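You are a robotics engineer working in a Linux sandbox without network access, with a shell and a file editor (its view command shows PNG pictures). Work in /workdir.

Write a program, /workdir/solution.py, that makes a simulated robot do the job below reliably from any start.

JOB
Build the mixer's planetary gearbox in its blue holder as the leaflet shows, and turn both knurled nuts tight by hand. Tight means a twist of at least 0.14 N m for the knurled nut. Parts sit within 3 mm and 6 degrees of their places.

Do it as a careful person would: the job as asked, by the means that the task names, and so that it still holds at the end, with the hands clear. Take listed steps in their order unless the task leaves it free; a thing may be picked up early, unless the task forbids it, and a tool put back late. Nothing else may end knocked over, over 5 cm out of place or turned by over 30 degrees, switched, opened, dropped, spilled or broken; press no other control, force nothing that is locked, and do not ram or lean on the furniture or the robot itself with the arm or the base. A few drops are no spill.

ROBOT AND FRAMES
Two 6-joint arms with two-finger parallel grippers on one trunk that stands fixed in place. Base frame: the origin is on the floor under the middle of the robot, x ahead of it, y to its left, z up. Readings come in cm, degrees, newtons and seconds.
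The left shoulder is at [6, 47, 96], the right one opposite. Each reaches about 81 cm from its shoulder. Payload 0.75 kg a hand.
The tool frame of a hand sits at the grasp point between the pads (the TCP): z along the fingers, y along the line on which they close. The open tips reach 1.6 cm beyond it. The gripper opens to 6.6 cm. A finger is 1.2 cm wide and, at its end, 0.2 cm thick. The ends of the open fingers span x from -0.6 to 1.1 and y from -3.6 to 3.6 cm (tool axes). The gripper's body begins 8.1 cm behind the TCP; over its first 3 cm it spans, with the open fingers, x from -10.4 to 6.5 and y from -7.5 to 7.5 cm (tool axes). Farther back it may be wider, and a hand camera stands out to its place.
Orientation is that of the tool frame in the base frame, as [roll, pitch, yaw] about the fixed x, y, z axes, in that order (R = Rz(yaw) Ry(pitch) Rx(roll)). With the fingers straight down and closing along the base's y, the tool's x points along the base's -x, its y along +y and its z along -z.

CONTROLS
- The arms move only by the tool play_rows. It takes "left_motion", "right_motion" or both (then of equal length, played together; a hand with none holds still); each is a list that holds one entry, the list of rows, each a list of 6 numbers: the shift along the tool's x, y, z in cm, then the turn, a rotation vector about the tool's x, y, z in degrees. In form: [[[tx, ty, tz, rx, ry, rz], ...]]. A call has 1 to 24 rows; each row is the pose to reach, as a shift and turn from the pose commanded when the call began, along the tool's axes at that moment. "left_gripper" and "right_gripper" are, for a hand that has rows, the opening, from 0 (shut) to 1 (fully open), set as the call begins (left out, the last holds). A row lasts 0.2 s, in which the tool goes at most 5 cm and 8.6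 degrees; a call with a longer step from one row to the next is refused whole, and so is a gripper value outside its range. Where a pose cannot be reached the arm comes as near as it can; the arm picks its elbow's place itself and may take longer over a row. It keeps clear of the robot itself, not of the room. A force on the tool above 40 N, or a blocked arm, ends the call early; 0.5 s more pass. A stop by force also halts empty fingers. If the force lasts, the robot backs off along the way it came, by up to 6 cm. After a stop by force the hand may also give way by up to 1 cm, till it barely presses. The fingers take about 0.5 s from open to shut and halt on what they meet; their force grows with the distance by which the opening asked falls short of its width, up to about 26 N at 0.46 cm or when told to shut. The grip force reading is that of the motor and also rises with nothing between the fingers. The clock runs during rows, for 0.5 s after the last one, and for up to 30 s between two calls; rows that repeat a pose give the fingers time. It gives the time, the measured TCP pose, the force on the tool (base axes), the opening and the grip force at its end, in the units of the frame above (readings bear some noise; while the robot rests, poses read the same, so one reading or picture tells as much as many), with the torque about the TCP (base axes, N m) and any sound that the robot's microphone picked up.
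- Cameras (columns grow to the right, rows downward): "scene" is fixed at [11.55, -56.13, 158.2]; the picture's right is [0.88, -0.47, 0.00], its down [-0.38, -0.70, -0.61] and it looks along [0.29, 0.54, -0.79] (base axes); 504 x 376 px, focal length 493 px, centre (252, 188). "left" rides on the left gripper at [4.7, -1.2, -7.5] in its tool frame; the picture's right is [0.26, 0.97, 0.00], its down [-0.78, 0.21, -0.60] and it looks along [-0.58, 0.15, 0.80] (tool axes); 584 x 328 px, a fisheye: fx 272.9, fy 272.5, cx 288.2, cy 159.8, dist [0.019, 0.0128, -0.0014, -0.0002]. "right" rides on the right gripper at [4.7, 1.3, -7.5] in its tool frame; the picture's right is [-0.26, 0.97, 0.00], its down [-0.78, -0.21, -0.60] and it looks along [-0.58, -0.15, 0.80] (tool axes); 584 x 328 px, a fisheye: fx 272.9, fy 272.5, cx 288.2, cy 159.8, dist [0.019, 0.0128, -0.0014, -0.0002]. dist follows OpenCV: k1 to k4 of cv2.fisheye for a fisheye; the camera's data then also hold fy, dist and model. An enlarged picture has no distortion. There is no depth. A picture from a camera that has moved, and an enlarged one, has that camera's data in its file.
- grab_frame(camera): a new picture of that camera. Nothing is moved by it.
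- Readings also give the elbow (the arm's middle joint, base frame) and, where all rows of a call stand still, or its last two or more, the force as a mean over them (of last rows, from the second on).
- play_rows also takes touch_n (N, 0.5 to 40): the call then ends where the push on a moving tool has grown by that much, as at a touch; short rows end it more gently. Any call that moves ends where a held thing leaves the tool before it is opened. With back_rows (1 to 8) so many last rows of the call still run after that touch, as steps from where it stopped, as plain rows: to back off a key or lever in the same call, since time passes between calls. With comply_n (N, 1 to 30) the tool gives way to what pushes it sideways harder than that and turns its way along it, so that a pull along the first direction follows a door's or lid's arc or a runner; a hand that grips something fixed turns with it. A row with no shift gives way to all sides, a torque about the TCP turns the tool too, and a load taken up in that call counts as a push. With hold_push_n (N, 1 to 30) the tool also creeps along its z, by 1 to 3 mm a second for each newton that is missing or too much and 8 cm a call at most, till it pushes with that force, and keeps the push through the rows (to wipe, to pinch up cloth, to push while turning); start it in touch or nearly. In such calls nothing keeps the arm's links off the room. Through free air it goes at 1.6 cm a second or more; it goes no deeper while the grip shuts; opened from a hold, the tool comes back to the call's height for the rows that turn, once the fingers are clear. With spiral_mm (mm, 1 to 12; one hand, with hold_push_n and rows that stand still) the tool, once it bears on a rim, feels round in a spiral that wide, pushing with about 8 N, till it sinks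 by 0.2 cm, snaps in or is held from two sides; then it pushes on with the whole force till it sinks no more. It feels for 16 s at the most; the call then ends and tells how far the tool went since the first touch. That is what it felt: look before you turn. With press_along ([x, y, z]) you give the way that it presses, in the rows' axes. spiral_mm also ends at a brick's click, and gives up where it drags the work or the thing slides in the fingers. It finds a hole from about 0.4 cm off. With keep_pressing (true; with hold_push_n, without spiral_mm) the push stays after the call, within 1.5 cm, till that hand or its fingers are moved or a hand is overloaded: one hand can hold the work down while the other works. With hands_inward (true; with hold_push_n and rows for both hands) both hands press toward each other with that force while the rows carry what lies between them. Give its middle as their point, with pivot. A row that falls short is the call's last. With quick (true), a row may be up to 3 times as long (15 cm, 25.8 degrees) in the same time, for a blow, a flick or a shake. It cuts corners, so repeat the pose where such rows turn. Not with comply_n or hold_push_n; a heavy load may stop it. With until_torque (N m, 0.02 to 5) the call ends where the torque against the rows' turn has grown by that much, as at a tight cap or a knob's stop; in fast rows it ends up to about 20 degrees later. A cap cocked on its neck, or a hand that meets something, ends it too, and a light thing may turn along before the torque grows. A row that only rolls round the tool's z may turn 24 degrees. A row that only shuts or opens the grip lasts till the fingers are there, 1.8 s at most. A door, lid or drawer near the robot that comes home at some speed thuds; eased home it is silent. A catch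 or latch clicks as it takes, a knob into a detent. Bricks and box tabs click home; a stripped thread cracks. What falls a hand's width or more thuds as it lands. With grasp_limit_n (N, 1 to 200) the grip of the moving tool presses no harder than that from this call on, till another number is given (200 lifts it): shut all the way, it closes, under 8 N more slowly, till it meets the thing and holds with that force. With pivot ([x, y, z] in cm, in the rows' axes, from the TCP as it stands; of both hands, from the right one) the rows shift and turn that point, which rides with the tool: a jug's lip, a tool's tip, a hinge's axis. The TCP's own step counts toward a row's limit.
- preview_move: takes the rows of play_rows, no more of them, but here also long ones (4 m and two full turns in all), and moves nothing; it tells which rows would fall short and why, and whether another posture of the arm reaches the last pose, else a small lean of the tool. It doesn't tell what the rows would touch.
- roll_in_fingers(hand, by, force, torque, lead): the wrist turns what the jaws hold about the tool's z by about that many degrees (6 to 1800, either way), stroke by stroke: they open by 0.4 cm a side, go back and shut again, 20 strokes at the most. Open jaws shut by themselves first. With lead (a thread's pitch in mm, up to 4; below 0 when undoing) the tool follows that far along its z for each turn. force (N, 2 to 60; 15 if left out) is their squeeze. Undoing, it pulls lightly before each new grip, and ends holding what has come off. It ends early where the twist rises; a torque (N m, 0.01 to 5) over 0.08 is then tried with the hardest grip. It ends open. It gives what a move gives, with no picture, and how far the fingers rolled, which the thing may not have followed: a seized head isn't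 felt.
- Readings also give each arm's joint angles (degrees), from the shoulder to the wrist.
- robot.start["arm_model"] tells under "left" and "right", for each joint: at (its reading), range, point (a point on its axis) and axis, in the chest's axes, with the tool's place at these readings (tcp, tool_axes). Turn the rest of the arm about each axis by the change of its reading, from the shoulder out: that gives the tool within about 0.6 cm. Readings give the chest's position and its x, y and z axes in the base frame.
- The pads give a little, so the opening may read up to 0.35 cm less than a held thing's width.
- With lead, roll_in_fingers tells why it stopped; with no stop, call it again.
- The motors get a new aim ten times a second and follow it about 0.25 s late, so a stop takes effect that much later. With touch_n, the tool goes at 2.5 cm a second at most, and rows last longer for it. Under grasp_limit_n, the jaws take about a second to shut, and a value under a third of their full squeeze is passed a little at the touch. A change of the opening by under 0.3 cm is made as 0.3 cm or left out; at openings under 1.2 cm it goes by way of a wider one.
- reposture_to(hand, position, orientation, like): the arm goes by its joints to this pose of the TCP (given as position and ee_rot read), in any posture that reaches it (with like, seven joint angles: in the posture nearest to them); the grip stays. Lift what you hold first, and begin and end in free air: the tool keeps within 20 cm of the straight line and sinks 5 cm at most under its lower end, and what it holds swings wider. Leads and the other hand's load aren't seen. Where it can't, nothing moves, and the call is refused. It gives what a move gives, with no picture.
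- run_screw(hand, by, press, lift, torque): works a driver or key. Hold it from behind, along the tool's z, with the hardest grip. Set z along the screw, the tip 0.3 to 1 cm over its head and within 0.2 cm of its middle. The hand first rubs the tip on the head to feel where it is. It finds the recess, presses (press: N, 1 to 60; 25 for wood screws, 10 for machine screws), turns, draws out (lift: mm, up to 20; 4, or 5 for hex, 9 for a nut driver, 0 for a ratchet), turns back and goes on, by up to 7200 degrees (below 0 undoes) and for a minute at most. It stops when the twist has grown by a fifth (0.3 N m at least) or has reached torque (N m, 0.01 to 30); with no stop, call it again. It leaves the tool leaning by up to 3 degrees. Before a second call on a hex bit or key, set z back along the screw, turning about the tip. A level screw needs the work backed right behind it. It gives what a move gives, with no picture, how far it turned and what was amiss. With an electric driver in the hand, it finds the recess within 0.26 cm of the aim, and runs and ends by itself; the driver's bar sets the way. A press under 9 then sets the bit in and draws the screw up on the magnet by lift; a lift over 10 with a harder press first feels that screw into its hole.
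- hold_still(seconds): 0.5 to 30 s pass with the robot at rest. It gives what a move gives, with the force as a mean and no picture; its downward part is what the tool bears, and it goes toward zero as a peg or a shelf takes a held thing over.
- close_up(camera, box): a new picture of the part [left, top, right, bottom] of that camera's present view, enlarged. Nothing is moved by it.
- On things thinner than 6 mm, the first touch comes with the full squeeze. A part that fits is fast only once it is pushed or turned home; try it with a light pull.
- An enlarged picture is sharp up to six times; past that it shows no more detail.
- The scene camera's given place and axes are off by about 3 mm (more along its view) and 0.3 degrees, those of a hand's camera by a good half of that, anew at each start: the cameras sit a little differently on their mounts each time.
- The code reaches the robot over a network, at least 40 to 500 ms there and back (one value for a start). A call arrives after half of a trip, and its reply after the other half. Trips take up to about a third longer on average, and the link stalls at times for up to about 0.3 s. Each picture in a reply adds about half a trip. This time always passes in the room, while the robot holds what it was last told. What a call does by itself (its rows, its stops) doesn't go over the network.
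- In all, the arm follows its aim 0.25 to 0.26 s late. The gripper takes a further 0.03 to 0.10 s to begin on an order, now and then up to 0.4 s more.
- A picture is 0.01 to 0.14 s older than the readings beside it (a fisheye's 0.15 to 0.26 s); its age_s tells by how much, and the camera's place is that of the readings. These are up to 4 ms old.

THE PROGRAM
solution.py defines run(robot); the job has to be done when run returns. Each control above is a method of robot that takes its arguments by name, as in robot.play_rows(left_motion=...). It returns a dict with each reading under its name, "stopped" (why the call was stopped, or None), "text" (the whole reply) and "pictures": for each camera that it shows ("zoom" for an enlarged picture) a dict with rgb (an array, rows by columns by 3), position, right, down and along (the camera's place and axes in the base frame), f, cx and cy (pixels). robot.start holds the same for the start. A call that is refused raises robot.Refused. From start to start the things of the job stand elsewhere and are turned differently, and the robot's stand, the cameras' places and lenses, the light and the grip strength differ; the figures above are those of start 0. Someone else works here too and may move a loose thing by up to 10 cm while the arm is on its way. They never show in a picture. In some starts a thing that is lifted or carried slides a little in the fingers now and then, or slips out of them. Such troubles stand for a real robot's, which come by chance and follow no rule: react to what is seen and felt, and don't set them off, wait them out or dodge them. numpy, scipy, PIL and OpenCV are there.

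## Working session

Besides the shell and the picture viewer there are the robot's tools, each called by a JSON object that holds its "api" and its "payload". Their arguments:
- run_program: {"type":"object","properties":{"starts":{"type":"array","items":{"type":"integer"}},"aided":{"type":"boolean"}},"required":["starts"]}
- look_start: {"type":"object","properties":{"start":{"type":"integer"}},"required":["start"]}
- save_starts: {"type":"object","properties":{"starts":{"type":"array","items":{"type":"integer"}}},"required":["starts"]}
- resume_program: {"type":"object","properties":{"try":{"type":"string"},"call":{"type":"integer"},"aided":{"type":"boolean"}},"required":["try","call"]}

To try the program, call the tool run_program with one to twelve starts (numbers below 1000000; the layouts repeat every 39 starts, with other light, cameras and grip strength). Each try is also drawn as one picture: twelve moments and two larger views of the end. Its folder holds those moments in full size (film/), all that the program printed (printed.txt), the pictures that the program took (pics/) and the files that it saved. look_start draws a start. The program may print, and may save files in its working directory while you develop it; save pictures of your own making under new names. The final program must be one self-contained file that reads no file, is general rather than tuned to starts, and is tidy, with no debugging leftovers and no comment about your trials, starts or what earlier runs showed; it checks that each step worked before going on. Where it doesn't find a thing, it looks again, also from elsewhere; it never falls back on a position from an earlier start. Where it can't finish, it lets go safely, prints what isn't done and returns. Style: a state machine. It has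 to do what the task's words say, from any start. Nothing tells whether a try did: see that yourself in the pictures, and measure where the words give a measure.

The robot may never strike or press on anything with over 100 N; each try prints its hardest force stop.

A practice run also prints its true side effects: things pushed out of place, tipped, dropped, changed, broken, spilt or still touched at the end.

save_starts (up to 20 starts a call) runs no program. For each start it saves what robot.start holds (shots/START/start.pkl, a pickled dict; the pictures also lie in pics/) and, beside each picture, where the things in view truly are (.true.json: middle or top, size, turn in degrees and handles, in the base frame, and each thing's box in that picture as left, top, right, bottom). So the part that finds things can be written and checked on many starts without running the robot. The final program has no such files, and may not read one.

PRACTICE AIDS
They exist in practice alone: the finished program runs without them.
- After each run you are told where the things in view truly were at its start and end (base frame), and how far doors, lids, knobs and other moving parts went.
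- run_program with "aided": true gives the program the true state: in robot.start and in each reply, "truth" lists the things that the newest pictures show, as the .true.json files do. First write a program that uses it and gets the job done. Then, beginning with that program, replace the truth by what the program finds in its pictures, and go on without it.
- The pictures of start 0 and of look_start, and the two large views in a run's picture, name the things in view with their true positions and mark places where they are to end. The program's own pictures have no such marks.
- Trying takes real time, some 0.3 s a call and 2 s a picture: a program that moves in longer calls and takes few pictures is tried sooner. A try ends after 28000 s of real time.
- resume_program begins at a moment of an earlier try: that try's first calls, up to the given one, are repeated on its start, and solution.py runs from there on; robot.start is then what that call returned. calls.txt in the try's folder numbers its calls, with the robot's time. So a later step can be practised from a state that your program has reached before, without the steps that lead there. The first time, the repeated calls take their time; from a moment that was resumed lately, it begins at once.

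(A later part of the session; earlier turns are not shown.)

```bash
cd /workdir; cat src/a_geom.py src/g_sort.py; sed -n 262,325p src/h_job.py
```

```text
import collections
import contextlib
import enum
import functools
import itertools
import math
from dataclasses import dataclass, field, replace

import cv2
import numpy as np
from scipy import ndimage
from scipy.optimize import least_squares, nnls
from scipy.spatial import ConvexHull
from scipy.spatial.transform import Rotation

# ----------------------------------------------------------------------------------------------
# Frames. Lengths are in cm, angles in degrees, poses are 4 x 4 matrices.
# ----------------------------------------------------------------------------------------------

RAD = np.pi / 180
BENCH = 74.0
UP = np.array([0.0, 0.0, 1.0])


def turn(vector):
    return cv2.Rodrigues(np.asarray(vector, float) * RAD)[0]


def turn_of(matrix):
    return Rotation.from_matrix(matrix).as_rotvec(degrees=True)


def about_y(angle):
    cos, sin = math.cos(angle * RAD), math.sin(angle * RAD)
    return np.array([[cos, 0, sin], [0, 1, 0], [-sin, 0, cos]])


def about_z(angle):
    cos, sin = math.cos(angle * RAD), math.sin(angle * RAD)
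    return np.array([[cos, -sin, 0], [sin, cos, 0], [0, 0, 1]])


def pose(position=(0, 0, 0), rotation=None, yaw=0.0):
    result = np.eye(4)
    result[:3, :3] = about_z(yaw) if rotation is None else rotation
    result[:3, 3] = position
    return result


def inverse(frame):
    return pose(-frame[:3, :3].T @ frame[:3, 3], frame[:3, :3].T)


def carry(frame, points):
    return np.asarray(points, float) @ frame[:3, :3].T + frame[:3, 3]


def nudge(step, pivot):
    """The motion that turns by step[3:] about the pivot and shifts by step[:3]."""
    rotation = turn(step[3:])
    return pose(pivot - rotation @ pivot + step[:3], rotation)


def shifted(frame, shift):
    return pose(frame[:3, 3] + shift, frame[:3, :3])


def gap(target, frame):
    """Shift and turn, in base axes, that lead from a frame to the target."""
    return np.r_[target[:3, 3] - frame[:3, 3], turn_of(target[:3, :3] @ frame[:3, :3].T)]


def between(start, end, share):
    step = gap(end, start) * share
    return pose(start[:3, 3] + step[:3], turn(step[3:]) @ start[:3, :3])


def yaw_of(frame):
    return np.arctan2(frame[1, 0] - frame[0, 1], frame[0, 0] + frame[1, 1]) / RAD


def tilt_of(frame):
    return np.arccos(np.clip(frame[2, 2], -1, 1)) / RAD


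def tipped(frame):
    return tilt_of(frame) > 25


def on_its_side(frame):
    return 25 < tilt_of(frame) < 155


def tilted_to(frame, tilt, pivot):
    """The frame with another tilt in the same direction."""
    axis = unit(np.cross(UP, frame[:3, 2]))
    return nudge(np.r_[0, 0, 0, axis * (tilt - tilt_of(frame))], pivot) @ frame


def unspun(frame):
    """The frame spun about its z till its y is level, or for a standing one, along the base's."""
    axis = frame[:3, 2]
    side = unit(np.cross(UP, axis) if on_its_side(frame) else np.cross(axis, (1, 0, 0)))
    return pose(frame[:3, 3], np.stack([np.cross(side, axis), side, axis], 1))


def wrap(angle, period=360.0):
    return (angle + period / 2) % period - period / 2


def heading(angle):
    return np.stack([np.cos(angle * RAD), np.sin(angle * RAD), np.zeros_like(angle)], -1)


def length(vector):
    return np.linalg.norm(vector, axis=-1)


def unit(vector):
    return vector / (length(vector)[..., None] + 1e-12)


# ----------------------------------------------------------------------------------------------
# Telling what lies on the bench.
# ----------------------------------------------------------------------------------------------


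def bare(world, view):
    """Which pixels of the view's grid show the bench, and which the holder."""
    x, y = np.moveaxis(view.grid[0], 2, 0)
    return view.colours["green"][y, x], view.colours["blue"][y, x] & view.covered_by(HOLDER, world.holder, 1)


def unexplained(world, view, known, grow, thinnest):
    """Patches of the view's grid, largest first, that show neither the bench nor a known thing."""
    pixels, places = view.grid
    mask = ~np.any(bare(world, view), 0) & world.on_bench(places)
    mask[mask] = view.sees(places[mask], [(world.leaflets, np.eye(4), 0.3),
                                          *((shape, frame, 0.2) for shape, frame, _ in view.blockers)])
    for thing in known:
        if thing.kind is BLOCK:
            mask &= ~(view.covered_by(*thing.body, 0.7) & view.colours["bronze"][pixels[..., 1], pixels[..., 0]])
        else:
            mask &= ~view.covered_by(*thing.body, grow)
    area = (view.scale(view.on_level(view.size / 2, BENCH)) / pixels[0, 1, 0]) ** 2
    width = 2 * int(thinnest * area ** 0.5 / 2) + 1
    mask = cv2.morphologyEx(mask.astype(np.uint8), cv2.MORPH_OPEN, np.ones((width, width)))
    return sorted((patch for patch, _ in blobs(mask, 0.3 * area)), key=np.sum, reverse=True)


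def on_same_ray(view, kind, frame, level, shift=0):
    """The frame moved till the part's middle is on this level and appears shifted by so many pixels."""
    middle = kind.middle(frame)
    return shifted(frame, view.on_level(view.project(middle) + shift, level) - middle)


def rested(world, view, kind, frame):
    """The pose that looks the same in the view and rests on what lies under it."""
    if tipped(frame):
        for _ in range(2):
            frame = on_same_ray(view, kind, frame, kind.middle(frame)[2] - world.drop(kind, frame))
        return frame
    for level in BENCH + np.array([2.72, 2.0, 1.2, 0.9, 0.7, 0.6, 0]):
        place = view.on_level(view.project(kind.middle(frame)), level + kind.height / 2)
        if world.support(kind, place)[1] > level - 0.05:
            break
    return pose([*place[:2], level], yaw=yaw_of(frame))


def search_for(world, view, kind, tilt, place, reach, others):
    """The poses near a place in which the edges of a kind with this tilt lie best on the view's."""
    def laid(angle):
        frame = pose(rotation=about_z(angle) @ about_y(tilt))
        return shifted(frame, np.r_[(place - kind.middle(frame))[:2], BENCH - kind.heights(frame)[0]])

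    def tried(frame, reach, grain=0.06):
        shift, score = view.best_shift([(kind.shape, frame)], reach, others, grain)
        return score, on_same_ray(view, kind, frame, kind.middle(frame)[2], shift)

    turns = np.arange(3) * kind.period / 3 if kind.period else [0]
    if tilt:
        tries = [tried(laid(angle), reach, 0.12) for angle in range(0, 360, 6)]
        peaks = [now for last, now, following in zip(tries[-1:] + tries, tries, tries[1:] + tries)
                 if now[0] >= max(last[0], following[0])]
        starts = sorted(peaks, key=lambda entry: -entry[0])[:3]
    else:
        starts = [best(tried(laid(angle), reach) for angle in turns)]
    if kind.period > 30:
        turns = np.arange(0, kind.period, 5 if kind.eared else 10)
    for _, frame in starts:
        frame = rested(world, view, kind, frame)
        score, frame = best(tried(frame @ pose(yaw=angle), 0.25 if kind.period > 30 else 0.6) for angle in turns)
        if score > (0.13 if tilt else 0.2):
            yield rested(world, view, kind, frame)


def shares_of(ground, view, kind, frame):
    """How much of what a part would cover in a view shows this ground, and how much round it."""
    around = view.covered_by(kind.shape, frame, 0.5) & ~view.covered_by(kind.shape, frame, 0.17)
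    return [ground[mask].sum() / max(1, mask.sum()) for mask in (view.covered_by(kind.shape, frame), around)]


def matches(world, view, kind, frame, match):
    """Whether a match is good enough. A lying part needs fewer edges if its outline just fills what
    neither the bench nor a known thing explains."""
    lack = kind.least_match(frame) - match
    if 0 < lack < 0.16 and tipped(frame):
        known = [view.covered_by(*body, 0.2) for body in world.bodies() if body[0] is not kind.shape]
        within, around = shares_of(np.any([bare(world, view)[0], *known], 0), view, kind, frame)
        return within < 0.3 and around > 0.85
    return lack <= 0


def stands_out(world, view, kind, frame):
    """Whether a part is no piece of the holder; if it has tipped over, also whether it is no piece
    of another thing, and bare ground shows round it and not within it."""
    bench, holder = bare(world, view)
    if not tipped(frame):
        return shares_of(holder, view, kind, frame)[0] < 0.5
    others = [(*thing.body, 0.4) for thing in world.things if thing.kind not in (kind, BLOCK)]
    within, around = shares_of(bench | holder, view, kind, frame)
    return (view.sees(kind.middle(frame)[None], others)[0] and within < 0.5
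            and around > (0.5 if kind.size < 4 else 0.35))


def weigh(world, view, kind, frame, others):
    """Fit a part near a frame. Returns how much speaks for it, and its pose."""
    match, frame = fit_part(view, kind, frame, resting_spread(kind, frame, 0.3, 0.3), others)
    doubt = 0.05 * tipped(frame) * world.times_lost(Thing(kind, frame))
    if (not matches(world, view, kind, frame, match - doubt)
            or view.sees(carry(frame, kind.shape.skin)).mean() < 0.75
            or not view.has_colour(kind.colour, kind.shape, frame, others, not tipped(frame))
            or not stands_out(world, view, kind, frame)):
        return 0.0, match, frame
    edges = len(view.edges([(kind.shape, frame)], others)[0]) * kind.shape.spacing
    return max(match + 0.05 - kind.least_match(frame), match / 12) * math.sqrt(edges), match, frame


def identify(world, view, patch, others, seen, missed):
    """The new part that best explains a patch of the view, or None. Missed kinds may have tipped over."""
    pixels = view.grid[0][patch]
    span = 2 * cv2.minEnclosingCircle(view.grid[1][patch][:, :2].astype(np.float32))[1]
    spots = cv2.kmeans(pixels.astype(np.float32), int(np.clip(span / 4.5, 1, 4)), None,
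                       (cv2.TERM_CRITERIA_MAX_ITER, 8, 0), 1, cv2.KMEANS_PP_CENTERS)[2]
    tries = [(0, 0, None)]
    for kind, tilt in [(kind, 0) for kind in PARTS] + [(kind, tilt) for kind in missed for tilt in kind.lying]:
        shown = view.colours[kind.colour][pixels[:, 1], pixels[:, 0]] if kind.colour != "steel" else [1]
        if span < 0.7 * (min(kind.size, 4.5) if tilt else kind.width) or np.mean(shown) < 0.03:
            continue
        level = BENCH + (1 if tilt else min(kind.grip + 0.5, kind.height))
        reach = min(4, abs(span - kind.width) / 2 + 1 + bool(tilt))
        for spot in spots if kind in missed else [pixels.mean(0)]:
            for frame in search_for(world, view, kind, tilt, view.on_level(spot, level), reach, others):
                evidence, match, frame = weigh(world, view, kind, frame, others)
                thing = Thing(kind, frame)
                if not (world.foreign(thing, missed)
                        or any(length(thing.middle - other.middle) < 1.5 for other in seen)):
                    tries.append((evidence, match, thing))
    note("  ident", "%.1f" % span, *("%s:%.0f/%.2f/%.2f" % (t[2].kind.name, tilt_of(t[2].frame), t[1], t[0]) for t in sorted(tries, key=lambda t: (-t[0], -t[1]))[:3] if t[1]))
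    return best(tries)[2]


def find_block(world, view):
    pixels, places = view.grid
    wood = view.colours["bronze"] & world.on_bench(places)
    wood[wood] = view.sees(places[wood], [(world.leaflets, np.eye(4), 0.3)])
    for patch, _ in blobs(ndimage.binary_opening(wood, iterations=3), 1500):
        top = view.on_level(pixels[patch], BENCH + BLOCK.height)[:, :2].astype(np.float32)
        middle, (first, second), angle = cv2.minAreaRect(top)
        frame = pose([*middle, BENCH], yaw=angle + 90 * (first > second))
        found = fit([view], [(BLOCK.shape, frame)], frame[:3, 3], spread_of([3, 3, 0.01], [0.01, 0.01, 3]),
                    search=6, reach=0.8, grain=0.15)
        note("block", found.match, found.count, max(first, second))
        if max(first, second) > 6 and found.match > 0.5 and found.count > 110:
            world.enter(Thing(BLOCK, found.motion @ frame))


def vanished(view, thing):
    """Whether a view shows bare bench where a loose thing was."""
    covered = view.covered_by(*thing.body)
    return view.sees(thing.middle[None])[0] and covered.any() and view.colours["green"][covered].mean() > 0.9


def take_stock(world, view, missed):
    """Bring the world's loose things up to date with an enlarged view. Returns those seen in it."""
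    known = [thing for thing in world.things if thing.fitted or thing.kind is BLOCK]
    seen, failed = [], np.zeros(view.grid[1].shape[:2], bool)
    for _ in range(10):
        patches = [patch for patch in unexplained(world, view, known + seen, 0.12, 0.2) if not failed[patch].all()]
        if not patches:
            break
        others = [(*body, 0.05) for body in world.gearbox()] + [
            (thing.kind.shape, shifted(thing.frame, 1.5 * unit(view.eye - thing.middle)), 0.12)
            for thing in seen if thing.kind.height > 2.5]
        thing = identify(world, view, patches[0], others, seen, missed)
        if thing is None:
            failed |= patches[0]
        else:
            seen.append(thing)
            world.enter(Thing(thing.kind, rested(world, view, thing.kind, thing.frame)))
    for thing in seen:
        world.enter(Thing(thing.kind, rested(world, view, thing.kind, thing.frame)))
    return seen
        match, frame = fit_part(view, kind, thing.frame, spread, others, search)
        note("locate", kind.name, match, gap(frame, thing.frame))
        if (not matches(self.world, view, kind, frame, match + 0.05)
                or not view.has_colour(kind.colour, kind.shape, frame, others, strict=False)):
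            raise Trouble(f"the {kind.name} is not where it was")
        level = frame if tipped(frame) else tilted_to(frame, tilt_of(thing.frame), kind.middle(frame))
        sunk = kind.heights(thing.frame)[0] - kind.heights(level)[0]
        # A picture tells the distance of a small part less surely than the arm knows its height.
        ray = unit(kind.middle(frame) - view.eye) * np.clip((3.3 / kind.width) ** 2, 0.5, 2.5)
        along = ray * ray[2] * sunk / (1 + ray[2] ** 2)
        thing.frame = shifted(level, np.r_[along[:2], sunk])
        arm.correct(shifted(frame, along) @ inverse(thing.frame), view)

    def pick(self):
        plan = self.plan
        arm, thing, kind = plan.arm, plan.thing, plan.thing.kind
        note("==", kind.name, arm.name, plan.lean, plan.pick_yaw, plan.place_yaw, plan.cost, "" if plan.fits else "ASIDE", thing.middle, tilt_of(thing.frame))

        def target(height=0.0):
            return shifted(tool_for(kind, thing.frame, plan.lean, plan.pick_yaw), UP * height)

        tool = target()
        above = kind.heights(thing.frame)[1] - carry(tool, TIP_CORNERS)[:, 2].min() + 2.5
        back = -unit(tool[:3, 2] * (1, 1, 0)) * above * max(0, math.tan(lean_of(tool) * RAD) - 0.2)
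        self.go(arm, shifted(target(above), back))
        self.locate(1.7)
        arm.grip(open_for(kind))
        near = min(1.2, above - 2)
        arm.glide(arm.line(arm.tool, target(above - 1.7)) + arm.line(target(above - 1.7), target(near)), 0.5)
        self.locate(0.4)
        arm.settle(target(0.5), within=0.12)
        arm.settle(target(0.06), within=0.1, under=0.1)
        arm.grip(0, 12)
        arm.grip(0)
        note("opening", arm.opening, arm.miss(target(), PINCH))
        if not arm.holds(kind):
            raise Trouble(f"the fingers did not shut on the {kind.name}")
        self.grip = squared(inverse(arm.tool) @ thing.frame, kind)
        arm.rise(5, 0.5)
        self.check_grip(self.look_at_held())
        return State.INSERT if plan.fits else State.SET_DOWN

    def look_at_held(self):
        kind = self.plan.thing.kind
        return self.arm.look(kind.middle(self.arm.tool @ self.grip), kind.size * 0.55 + 0.8)

    def follow_grip(self, view):
        """Follow the part in the fingers: by a little, or by more if it has clearly slid."""
        arm, thing, kind = self.arm, self.plan.thing, self.plan.thing.kind
        held = arm.tool @ self.grip
        spread = spread_of([0.1, 0.1, 0.03], 0.2)
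        spread[3:, 3:] += 9 * bool(kind.period) * np.outer(held[:3, 2], held[:3, 2])
        match, frame = refine([view], kind, held, spread, reach=0.15)
        slid = refine([view], kind, held, spread_of(0.3, [4, 4, 6]), search=0.7)
        if max(match, slid[0]) < 0.55 or slid[0] > match + 0.08:
            slid = best([slid, fit_slid(view, kind, held, arm.tool)])
        note("grip", match, gap(frame, held), *(("SLID", slid[0], gap(slid[1], held)) if slid[0] > match + 0.08 else ()))
        if slid[0] > match + 0.08:
            match, frame = slid
        if match > 0.4:
            thing.frame, self.grip = frame, inverse(arm.tool) @ frame
        return match > 0.4

    def check_grip(self, view):
```

```bash
cd /workdir; cat src/b_shape.py src/c_view.py; cat dev/ed.py; python3 -m pyflakes --version; python3 -m pycodestyle --version
```

```text
# ----------------------------------------------------------------------------------------------
# Shapes: edges to look for, and solids that hide them or stand in the way.
# ----------------------------------------------------------------------------------------------


class Shape:
    def __init__(self, spacing=0.12):
        self.spacing = spacing
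        self.points = np.zeros((0, 3))
        self.tangents = np.zeros((0, 3))
        self.barrels = []
        self.tubes = []
        self.hulls = []
        self.corners = []

    def add(self, points, tangents):
        self.points = np.vstack([self.points, points])
        self.tangents = np.vstack([self.tangents, np.broadcast_to(tangents, np.shape(points))])
        return self

    def line(self, start, end):
        start, end = np.array(start, float), np.array(end, float)
        count = max(1, round(length(end - start) / self.spacing))
        along = (np.arange(count)[:, None] + 0.5) / count
        return self.add(start + along * (end - start), unit(end - start))

    def outline(self, corners, z):
        for start, end in zip(corners, np.roll(corners, 1, axis=0)):
            self.line([*start[:2], z], [*end[:2], z])
        return self

    def circle(self, radius, z, at=(0, 0), angles=None):
        if angles is None:
            count = max(12, round(2 * np.pi * radius / self.spacing))
            angles = (np.arange(count) + 0.5) * 360 / count
        return self.add(heading(angles) * radius + [*at, z], heading(angles + 90))

    def barrel(self, radius, low, high, at=(0, 0)):
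        """The two sides of an upright cylinder, wherever it is seen from."""
        count = max(2, round((high - low) / self.spacing))
        heights = low + (np.arange(count) + 0.5) / count * (high - low)
        self.barrels.append((np.array([*at, 0.0]), radius, heights))
        return self

    def tube(self, radius, low, high, bore=0.0, at=(0, 0)):
        self.tubes.append((*at, radius, bore, low, high))
        return self

    def drum(self, radius, low, high, bore=0.0):
        self.tube(radius, low, high, bore).barrel(radius, low, high)
        return self.circle(radius, low).circle(radius, high)

    def pin(self, radius, low, high, at=(0, 0)):
        """An upright rod with a chamfered end."""
        self.tube(radius, low, high - 0.1, at=at).barrel(radius, low, high - 0.1, at)
        return self.circle(radius - 0.09, high, at).circle(radius, high - 0.1, at)

    def teeth(self, count, tip, root, z):
        for angle in np.arange(count) * 360 / count:
            out, side = heading(angle), heading(angle + 90)
            self.add([out * tip + UP * z], side)
            for way in (-0.065, 0.065):
                self.add([out * (tip + root) / 2 + side * way + UP * z],
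                         unit(out * (tip - root) - side * way))
        return self

    def hull(self, corners):
        self.corners.append(np.asarray(corners, float))
        self.hulls.append(np.unique(ConvexHull(corners).equations.round(6), axis=0))
        return self

    def box(self, xs, ys, zs):
        return self.hull(np.array(list(itertools.product(xs, ys, zs)), float))

    def skin(self):
        """Points spread over its solids."""
        points = []
        for x, y, radius, bore, low, high in self.tubes:
            for out in np.arange(radius, bore, -0.5):
                count = int(out * 16) + 4
                rim = heading(np.arange(count) * 360 / count) * out + (x, y, 0)
                levels = np.linspace(high, low, int((high - low) / 0.4) + 2)
                points += [rim + UP * z for z in levels[:None if out == radius else 1]]
        for corners in self.corners:
            for start, end in itertools.combinations(corners, 2):
                points.append(np.linspace(start, end, int(length(end - start) / 0.5) + 2))
        return np.unique(np.vstack(points).round(3), axis=0)

    def edges(self, eye):
        """Edge points and their directions, for an eye given in the shape's frame."""
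        points, tangents = [self.points], [self.tangents]
        for centre, radius, heights in self.barrels:
            towards = eye[:2] - centre[:2]
            if length(towards) > radius + 0.5:
                middle = np.arctan2(towards[1], towards[0]) / RAD
                half = np.arccos(radius / length(towards)) / RAD
                for side in (middle - half, middle + half):
                    points.append(centre + heading(side) * radius + heights[:, None] * UP)
                    tangents.append(np.tile(UP, (len(heights), 1)))
        return np.vstack(points), np.vstack(tangents)

    def hides(self, points, eye, grow):
        """Which points, in the shape's frame, lie behind its solids grown by so much."""
        rays = eye - points
        rays[np.abs(rays) < 1e-9] = 1e-9
        hidden = np.zeros(len(points), bool)
        for x, y, radius, bore, low, high in self.tubes:
            ends = (np.array([[low - grow], [high + grow]]) - points[:, 2]) / rays[:, 2]
            first, last = np.maximum(ends.min(0), 0), np.minimum(ends.max(0), 1)
            start, slope = points[:, :2] - (x, y), rays[:, :2]
            nearest = np.clip(-(start * slope).sum(1) / (slope ** 2).sum(1), first, last)
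            least, at_first, at_last = (
                length(start + slope * t[:, None]) for t in (nearest, first, last))
            hidden |= ((first < last) & (least < radius + grow)
                       & (np.maximum(at_first, at_last) > bore - grow * (bore > 0)))
        for planes in self.hulls:
            rate = rays @ planes[:, :3].T + 1e-12
            cross = (grow - planes[:, 3] - points @ planes[:, :3].T) / rate
            first = np.where(rate < 0, cross, 0).max(1, initial=0)
            last = np.where(rate > 0, cross, 1).min(1, initial=1)
            hidden |= first < last
        return hidden

    def distance(self, points):
        """About how far points, in the shape's frame, are from its solids."""
        nearest = np.full(len(points), 99.0)
        for x, y, radius, bore, low, high in self.tubes:
            out = length(points[:, :2] - (x, y))
            across = np.maximum(out - radius, bore - out) if bore else out - radius
            upright = np.maximum(low - points[:, 2], points[:, 2] - high)
            outside = np.hypot(np.maximum(across, 0), np.maximum(upright, 0))
            nearest = np.minimum(nearest, outside + np.minimum(np.maximum(across, upright), 0))
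        for planes in self.hulls:
            nearest = np.minimum(nearest, (points @ planes[:, :3].T + planes[:, 3]).max(1))
        return nearest


# ----------------------------------------------------------------------------------------------
# Pictures, and fitting shapes to their edges.
# ----------------------------------------------------------------------------------------------

CLIPPED = 249


def camera_frame(picture):
    axes = np.stack([picture["right"], picture["down"], picture["along"]], 1)
    return pose(picture["position"], Rotation.from_matrix(axes).as_matrix())


def tint_of(rgb):
    """How much redder and bluer than green pixels are, and how light, as logarithms."""
    red, green, blue = np.moveaxis(np.log(rgb + 8), -1, 0)
    return np.stack([red - green, blue - green, green], -1)


class View:
    """A picture with its lens, the camera's best known pose, and the tint that it gives the bench."""

    def __init__(self, picture, frame=None, bench=None):
        self.rgb = np.asarray(picture["rgb"])
        self.frame = camera_frame(picture) if frame is None else frame
        self.focal = np.array([picture["f"], picture.get("fy", picture["f"])])
        self.centre = np.array([picture["cx"], picture["cy"]]) - 0.5
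        self.fisheye = picture["dist"] if picture.get("model") == "fisheye" else None
        self.size = np.array(self.rgb.shape[1::-1])
        self.blockers = []
        self.grains = {}
        self.smooth = cv2.GaussianBlur(self.rgb.astype(np.float32), (0, 0), 0.8)
        self.bench = self.find_bench_tint() if bench is None else bench

    @property
    def eye(self):
        return self.frame[:3, 3]

    def find_bench_tint(self):
        """The commonest tint among the lighter pixels that show the middle of the bench."""
        places = np.stack(np.meshgrid(np.arange(36, 55), np.arange(-40, 23), BENCH), -1).reshape(-1, 3)
        rgb = self.sample(self.project(places)[None])[0][self.sees(places)]
        tints = tint_of(rgb[rgb.max(1) < CLIPPED])
        if len(tints) < 50:
            return np.array([-0.18, -0.18, 5.1])
        tints = tints[tints[:, 2] > np.percentile(tints[:, 2], 90) - 0.6]
        alike = length(tints[:, None, :2] - tints[:, :2]) < 0.05
        return np.median(tints[alike[alike.sum(1).argmax()]], 0)

    def tint(self):
        """How much redder and bluer than the green bench each pixel is, and how much lighter."""
        rgb = self.smooth.copy()
        only_green = (rgb[..., 1] >= CLIPPED) & (rgb[..., ::2] < CLIPPED).all(-1)
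        unclipped = ((rgb[..., ::2] + 8) / np.exp(self.bench[:2])).min(-1) - 8
        rgb[only_green, 1] = np.maximum(rgb[..., 1], unclipped)[only_green]
        tint = tint_of(rgb) - self.bench
        greenish = (length(tint[..., :2]) < 0.1) & (tint[..., 2] > -0.8)
        return tint - (np.median(tint[greenish], 0) if greenish.mean() > 0.02 else 0)

    def colours(self):
        redder, bluer, lighter = np.moveaxis(self.tint, 2, 0)
        blurred = cv2.GaussianBlur(lighter, (0, 0), 1)
        plain = np.hypot(*np.gradient(blurred)) < 0.04
        red = redder + np.minimum(bluer, 0) > 0.38
        white = self.smooth[..., 2] < self.smooth[..., 0] + 4
        return {"green": (np.hypot(redder, bluer) < 0.1) & plain,
                "blue": (bluer > 0.15) & (bluer > redder + 0.1) & ~white,
                "red": red,
                "bronze": (redder - bluer > 0.4) & ~red,
                "black": lighter < -0.5}

    def has_colour(self, colour, shape, frame, others=(), strict=True):
        """Whether a body's pixels go with this colour. Steel may mirror something dark, so it is only
        told from black if strict."""
        pixels = self.grid[0][self.covered_by(shape, frame)]
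        level = carry(frame, shape.skin.mean(0))[2]
        x, y = pixels[self.sees(self.on_level(pixels, level), others)].T
        if not len(x):
            return False
        for hue, share in (("red", 0.15), ("bronze", 0.13)):
            if self.colours[hue][y, x].mean() > share:
                return colour == hue
        lighter = np.median(self.tint[y, x, 2])
        if colour == "steel":
            return not strict or lighter > -0.78
        return colour == "black" and (not strict or lighter < -0.4)

    def grid(self):
        """Pixels spread over the picture, and the places on the bench's level that they show."""
        step = 1 if self.fisheye is not None else 2
        pixels = np.stack(np.meshgrid(*(np.arange(0, size, step) for size in self.size)), -1)
        return pixels, self.on_level(pixels, BENCH)

    def covered_by(self, shape, frame, grow=0.0):
        """Which pixels of the grid show this body."""
        pixels, places = self.grid
        outline = self.project(carry(frame, shape.skin))
        margin = 2 + 1.5 * grow * self.scale(frame[:3, 3])
        near = ((pixels > outline.min(0) - margin) & (pixels < outline.max(0) + margin)).all(-1)
        back, beyond = inverse(frame), 2 * places[near] - self.eye
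        near[near] = shape.hides(carry(back, beyond), carry(back, self.eye), grow)
        return near

    def project(self, points):
        local = (np.asarray(points, float) - self.eye) @ self.frame[:3, :3]
        if self.fisheye is None:
            return local[..., :2] / np.maximum(local[..., 2:], 1e-3) * self.focal + self.centre
        out = length(local[..., :2])[..., None] + 1e-9
        angle = np.arctan2(out, local[..., 2:])
        bent = angle * np.polyval([*self.fisheye[::-1], 1], angle ** 2)
        return local[..., :2] / out * bent * self.focal + self.centre

    def rays(self, pixels):
        flat = (np.asarray(pixels, float) - self.centre) / self.focal
        if self.fisheye is not None:
            bent = angle = length(flat)[..., None] + 1e-9
            for _ in range(6):
                angle = bent / np.polyval([*self.fisheye[::-1], 1], angle ** 2)
            flat = flat / bent * np.tan(np.minimum(angle, 1.5))
        return unit(np.concatenate([flat, np.ones_like(flat[..., :1])], -1)) @ self.frame[:3, :3].T

    def on_level(self, pixels, z):
        rays = self.rays(pixels)
        return self.eye + rays * ((z - self.eye[2]) / np.minimum(rays[..., 2:], -1e-3))

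    def inside(self, pixels, margin=0):
        return ((pixels >= margin) & (pixels <= self.size - 1 - margin)).all(-1)

    def scale(self, point):
        """Pixels to the cm at a point."""
        across = unit(np.cross(point - self.eye, self.frame[:3, 1]))
        return length(self.project(point + 0.1 * across) - self.project(point)) * 10

    def box_round(self, point, radius):
        """The square of the picture that shows what lies round a point."""
        half = np.clip(radius * self.scale(point), self.size[0] / 12, self.size[1] / 2)
        middle = np.clip(self.project(point), half, self.size - half)
        return [*(middle - half).tolist(), *(middle + half).tolist()]

    def sample(self, pixels, image=None):
        pixels = np.asarray(pixels, np.float32)
        return cv2.remap(self.smooth if image is None else image, pixels[..., 0], pixels[..., 1],
                         cv2.INTER_LINEAR, borderMode=cv2.BORDER_REPLICATE)

    def sees(self, points, others=()):
        """Which points are in the picture and behind nothing."""
        seen = self.inside(self.project(points), 3)
        for shape, frame, grow in [*others, *self.blockers]:
            back = inverse(frame)
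            seen[seen] = ~shape.hides(carry(back, points[seen]), carry(back, self.eye), grow)
        return seen

    def edges(self, bodies, others=()):
        """Points of the bodies' visible edges, their pixels, and the edges' normals there."""
        points, tangents = [], []
        for shape, frame in bodies:
            local, along = shape.edges(carry(inverse(frame), self.eye))
            points.append(carry(frame, local))
            tangents.append(along @ frame[:3, :3].T)
        points, tangents = np.vstack(points), np.vstack(tangents)
        seen = self.sees(points, [(*body, -0.012) for body in bodies] + list(others))
        seen &= np.abs((unit(points - self.eye) * tangents).sum(1)) < 0.97
        points, tangents = points[seen], tangents[seen]
        pixels = self.project(points)
        along = unit(self.project(points + 0.01 * tangents) - pixels)
        return points, pixels, along[:, ::-1] * (1, -1)

    def steps_across(self, pixels, normals, reach):
        """Where the colour steps along each normal within so many pixels, and how clearly."""
        offsets = np.arange(-reach - 2.0, reach + 2.5)
        sideways = normals[:, ::-1] * (1, -1)
        middle = pixels[:, None] + normals[:, None] * offsets[:, None]
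        left, centre, right = (self.sample(middle + k * sideways[:, None]) for k in (-1.5, 0, 1.5))
        profile = (left + centre + right) / 3
        slope = length(profile[:, 2:] - profile[:, :-2]) / 2
        drift = length(right - left)[:, 2:-2] / 3
        before, here, after = slope[:, :-2], slope[:, 1:-1], slope[:, 2:]
        peak = (here > before) & (here >= after) & self.inside(middle[:, 2:-2], 2)
        place = offsets[2:-2] + 0.5 * (before - after) / np.minimum(before - 2 * here + after, -1e-6)
        clarity = here ** 2 / (here ** 2 + 25 + 4 * drift ** 2)
        return np.where(peak, place, 0), np.where(peak, clarity, 0)

    def grain_of(self, shrink):
        """The direction of the edges, as a doubled angle, in the picture made smaller."""
        if shrink not in self.grains:
            small = cv2.resize(cv2.GaussianBlur(self.smooth, (0, 0), 0.6 * shrink), None,
                               fx=1 / shrink, fy=1 / shrink, interpolation=cv2.INTER_LINEAR)
            across, down = (cv2.Sobel(small, cv2.CV_32F, 1 - k, k) / 8 for k in (0, 1))
            xx, yy, xy = (across ** 2).sum(2), (down ** 2).sum(2), (across * down).sum(2)
            self.grains[shrink] = np.stack([xx - yy, 2 * xy]) / (xx + yy + 20)
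        return self.grains[shrink]

    def best_shift(self, bodies, reach, others=(), grain=0.06):
        """The shift in pixels, within reach (cm), that lays the bodies' edges on the picture's."""
        points, pixels, normals = self.edges(bodies, others)
        if len(points) < 8:
            return np.zeros(2), 0.0
        scale = self.scale(points.mean(0))
        shrink = max(1.0, round(2 * grain * scale) / 2)
        span = int(np.ceil(reach * scale / shrink))
        grain = self.grain_of(shrink)
        cells = np.round((pixels + 0.5) / shrink + 0.5).astype(int)
        cells = np.clip(cells, 0, np.array(grain.shape[:0:-1]) + 1)
        grain = np.pad(grain, ((0, 0), (span + 1, span + 1), (span + 1, span + 1)))
        doubled = np.stack([normals[:, 0] ** 2 - normals[:, 1] ** 2, 2 * normals.prod(1)], 1)
        score = np.zeros((2 * span + 1,) * 2, np.float32)
        for (x, y), (a, b) in zip(cells, doubled.astype(np.float32)):
            window = grain[:, y:y + 2 * span + 1, x:x + 2 * span + 1]
            score += a * window[0] + b * window[1]
        y, x = np.unravel_index(score.argmax(), score.shape)
        return (np.array([x, y]) - span) * shrink, float(score.max() / len(cells))


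@dataclass
class Fit:
    motion: np.ndarray
    spread: np.ndarray
    match: float
    count: int


def spread_of(shift, angle):
    """Covariance of a pose from its standard deviations of shift and of turn."""
    return np.diag(np.r_[np.broadcast_to(shift, 3), np.broadcast_to(angle, 3)] ** 2 + 1e-10)


def pixel_rates(view, points, pivot):
    """How the points' pixels follow a nudge about the pivot."""
    pixels = view.project(points)
    by_shift = np.stack([view.project(points + 0.01 * axis) - pixels for axis in np.eye(3)], 2) * 100
    by_turn = np.cross((points - pivot)[:, None], by_shift) * RAD
    return np.concatenate([by_shift, by_turn], 2)


def fit(views, bodies, pivot, spread, others=(), search=0.0, reach=0.2, grain=0.06):
    """Move the bodies as one, within the given spread, till their edges lie on the pictures'."""
    stiffness = np.linalg.inv(spread)
    step = np.zeros(6)

    def moved():
        return [(shape, nudge(step, pivot) @ frame) for shape, frame in bodies]

    if search:
        shift, _ = views[0].best_shift(bodies, search, others, grain)
        points = views[0].edges(bodies, others)[0]
        if len(points):
            rates = pixel_rates(views[0], points, pivot).reshape(-1, 6)
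            weight = 10 / len(points)
            step = np.linalg.solve(weight * rates.T @ rates + stiffness,
                                   weight * rates.T @ np.tile(shift, len(points)))
    information, matches = stiffness, np.zeros(0)
    for width in (reach, reach / 2, reach / 4):
        found = []
        for view in views:
            points, pixels, normals = view.edges(moved(), others)
            if len(points) >= 6:
                window = max(3, int(round(width * view.scale(points.mean(0)))))
                rates = np.einsum("nk,nkj->nj", normals, pixel_rates(view, points, pivot + step[:3]))
                found.append((rates, window, *view.steps_across(pixels, normals, window)))
        change = np.zeros(6)
        for share in (0.5, 0.5, 0.35, 0.35, 0.25, 0.25, 0.2):
            information, pull, matches = stiffness.copy(), -stiffness @ (step + change), [np.zeros(0)]
            for rates, window, places, clarity in found:
                blur = max(0.8, share * window)
                misses = places - (rates @ change)[:, None]
                likely = clarity * np.exp(-0.5 * (misses / blur) ** 2)
                likely /= likely.sum(1, keepdims=True) + 0.2
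                trust = 1 / (4 * blur ** 2)
                information += trust * (rates.T * likely.sum(1)) @ rates
                pull += trust * rates.T @ (likely * misses).sum(1)
                matches.append((clarity * (np.abs(misses) < 1.5)).max(1))
            change += np.linalg.solve(information, pull)
            matches = np.concatenate(matches)
        step = np.r_[step[:3] + change[:3], turn_of(turn(change[3:]) @ turn(step[3:]))]
    match = float(matches.mean()) if len(matches) else 0.0
    return Fit(nudge(step, pivot), np.linalg.inv(information), match, len(matches))


def sub(f,a,b,n=1):
    f='/workdir/'+f; s=open(f).read(); assert a in s,(f,a); open(f,'w').write(s.replace(a,b,n))
def cut(f,a,b,new):
    """replace from a up to (not including) b"""
    f='/workdir/'+f; s=open(f).read(); i=s.index(a); j=s.index(b,i) if b else len(s); open(f,'w').write(s[:i]+new+s[j:])
python3.13: No module named pyflakes
python3.13: No module named pycodestyle
```

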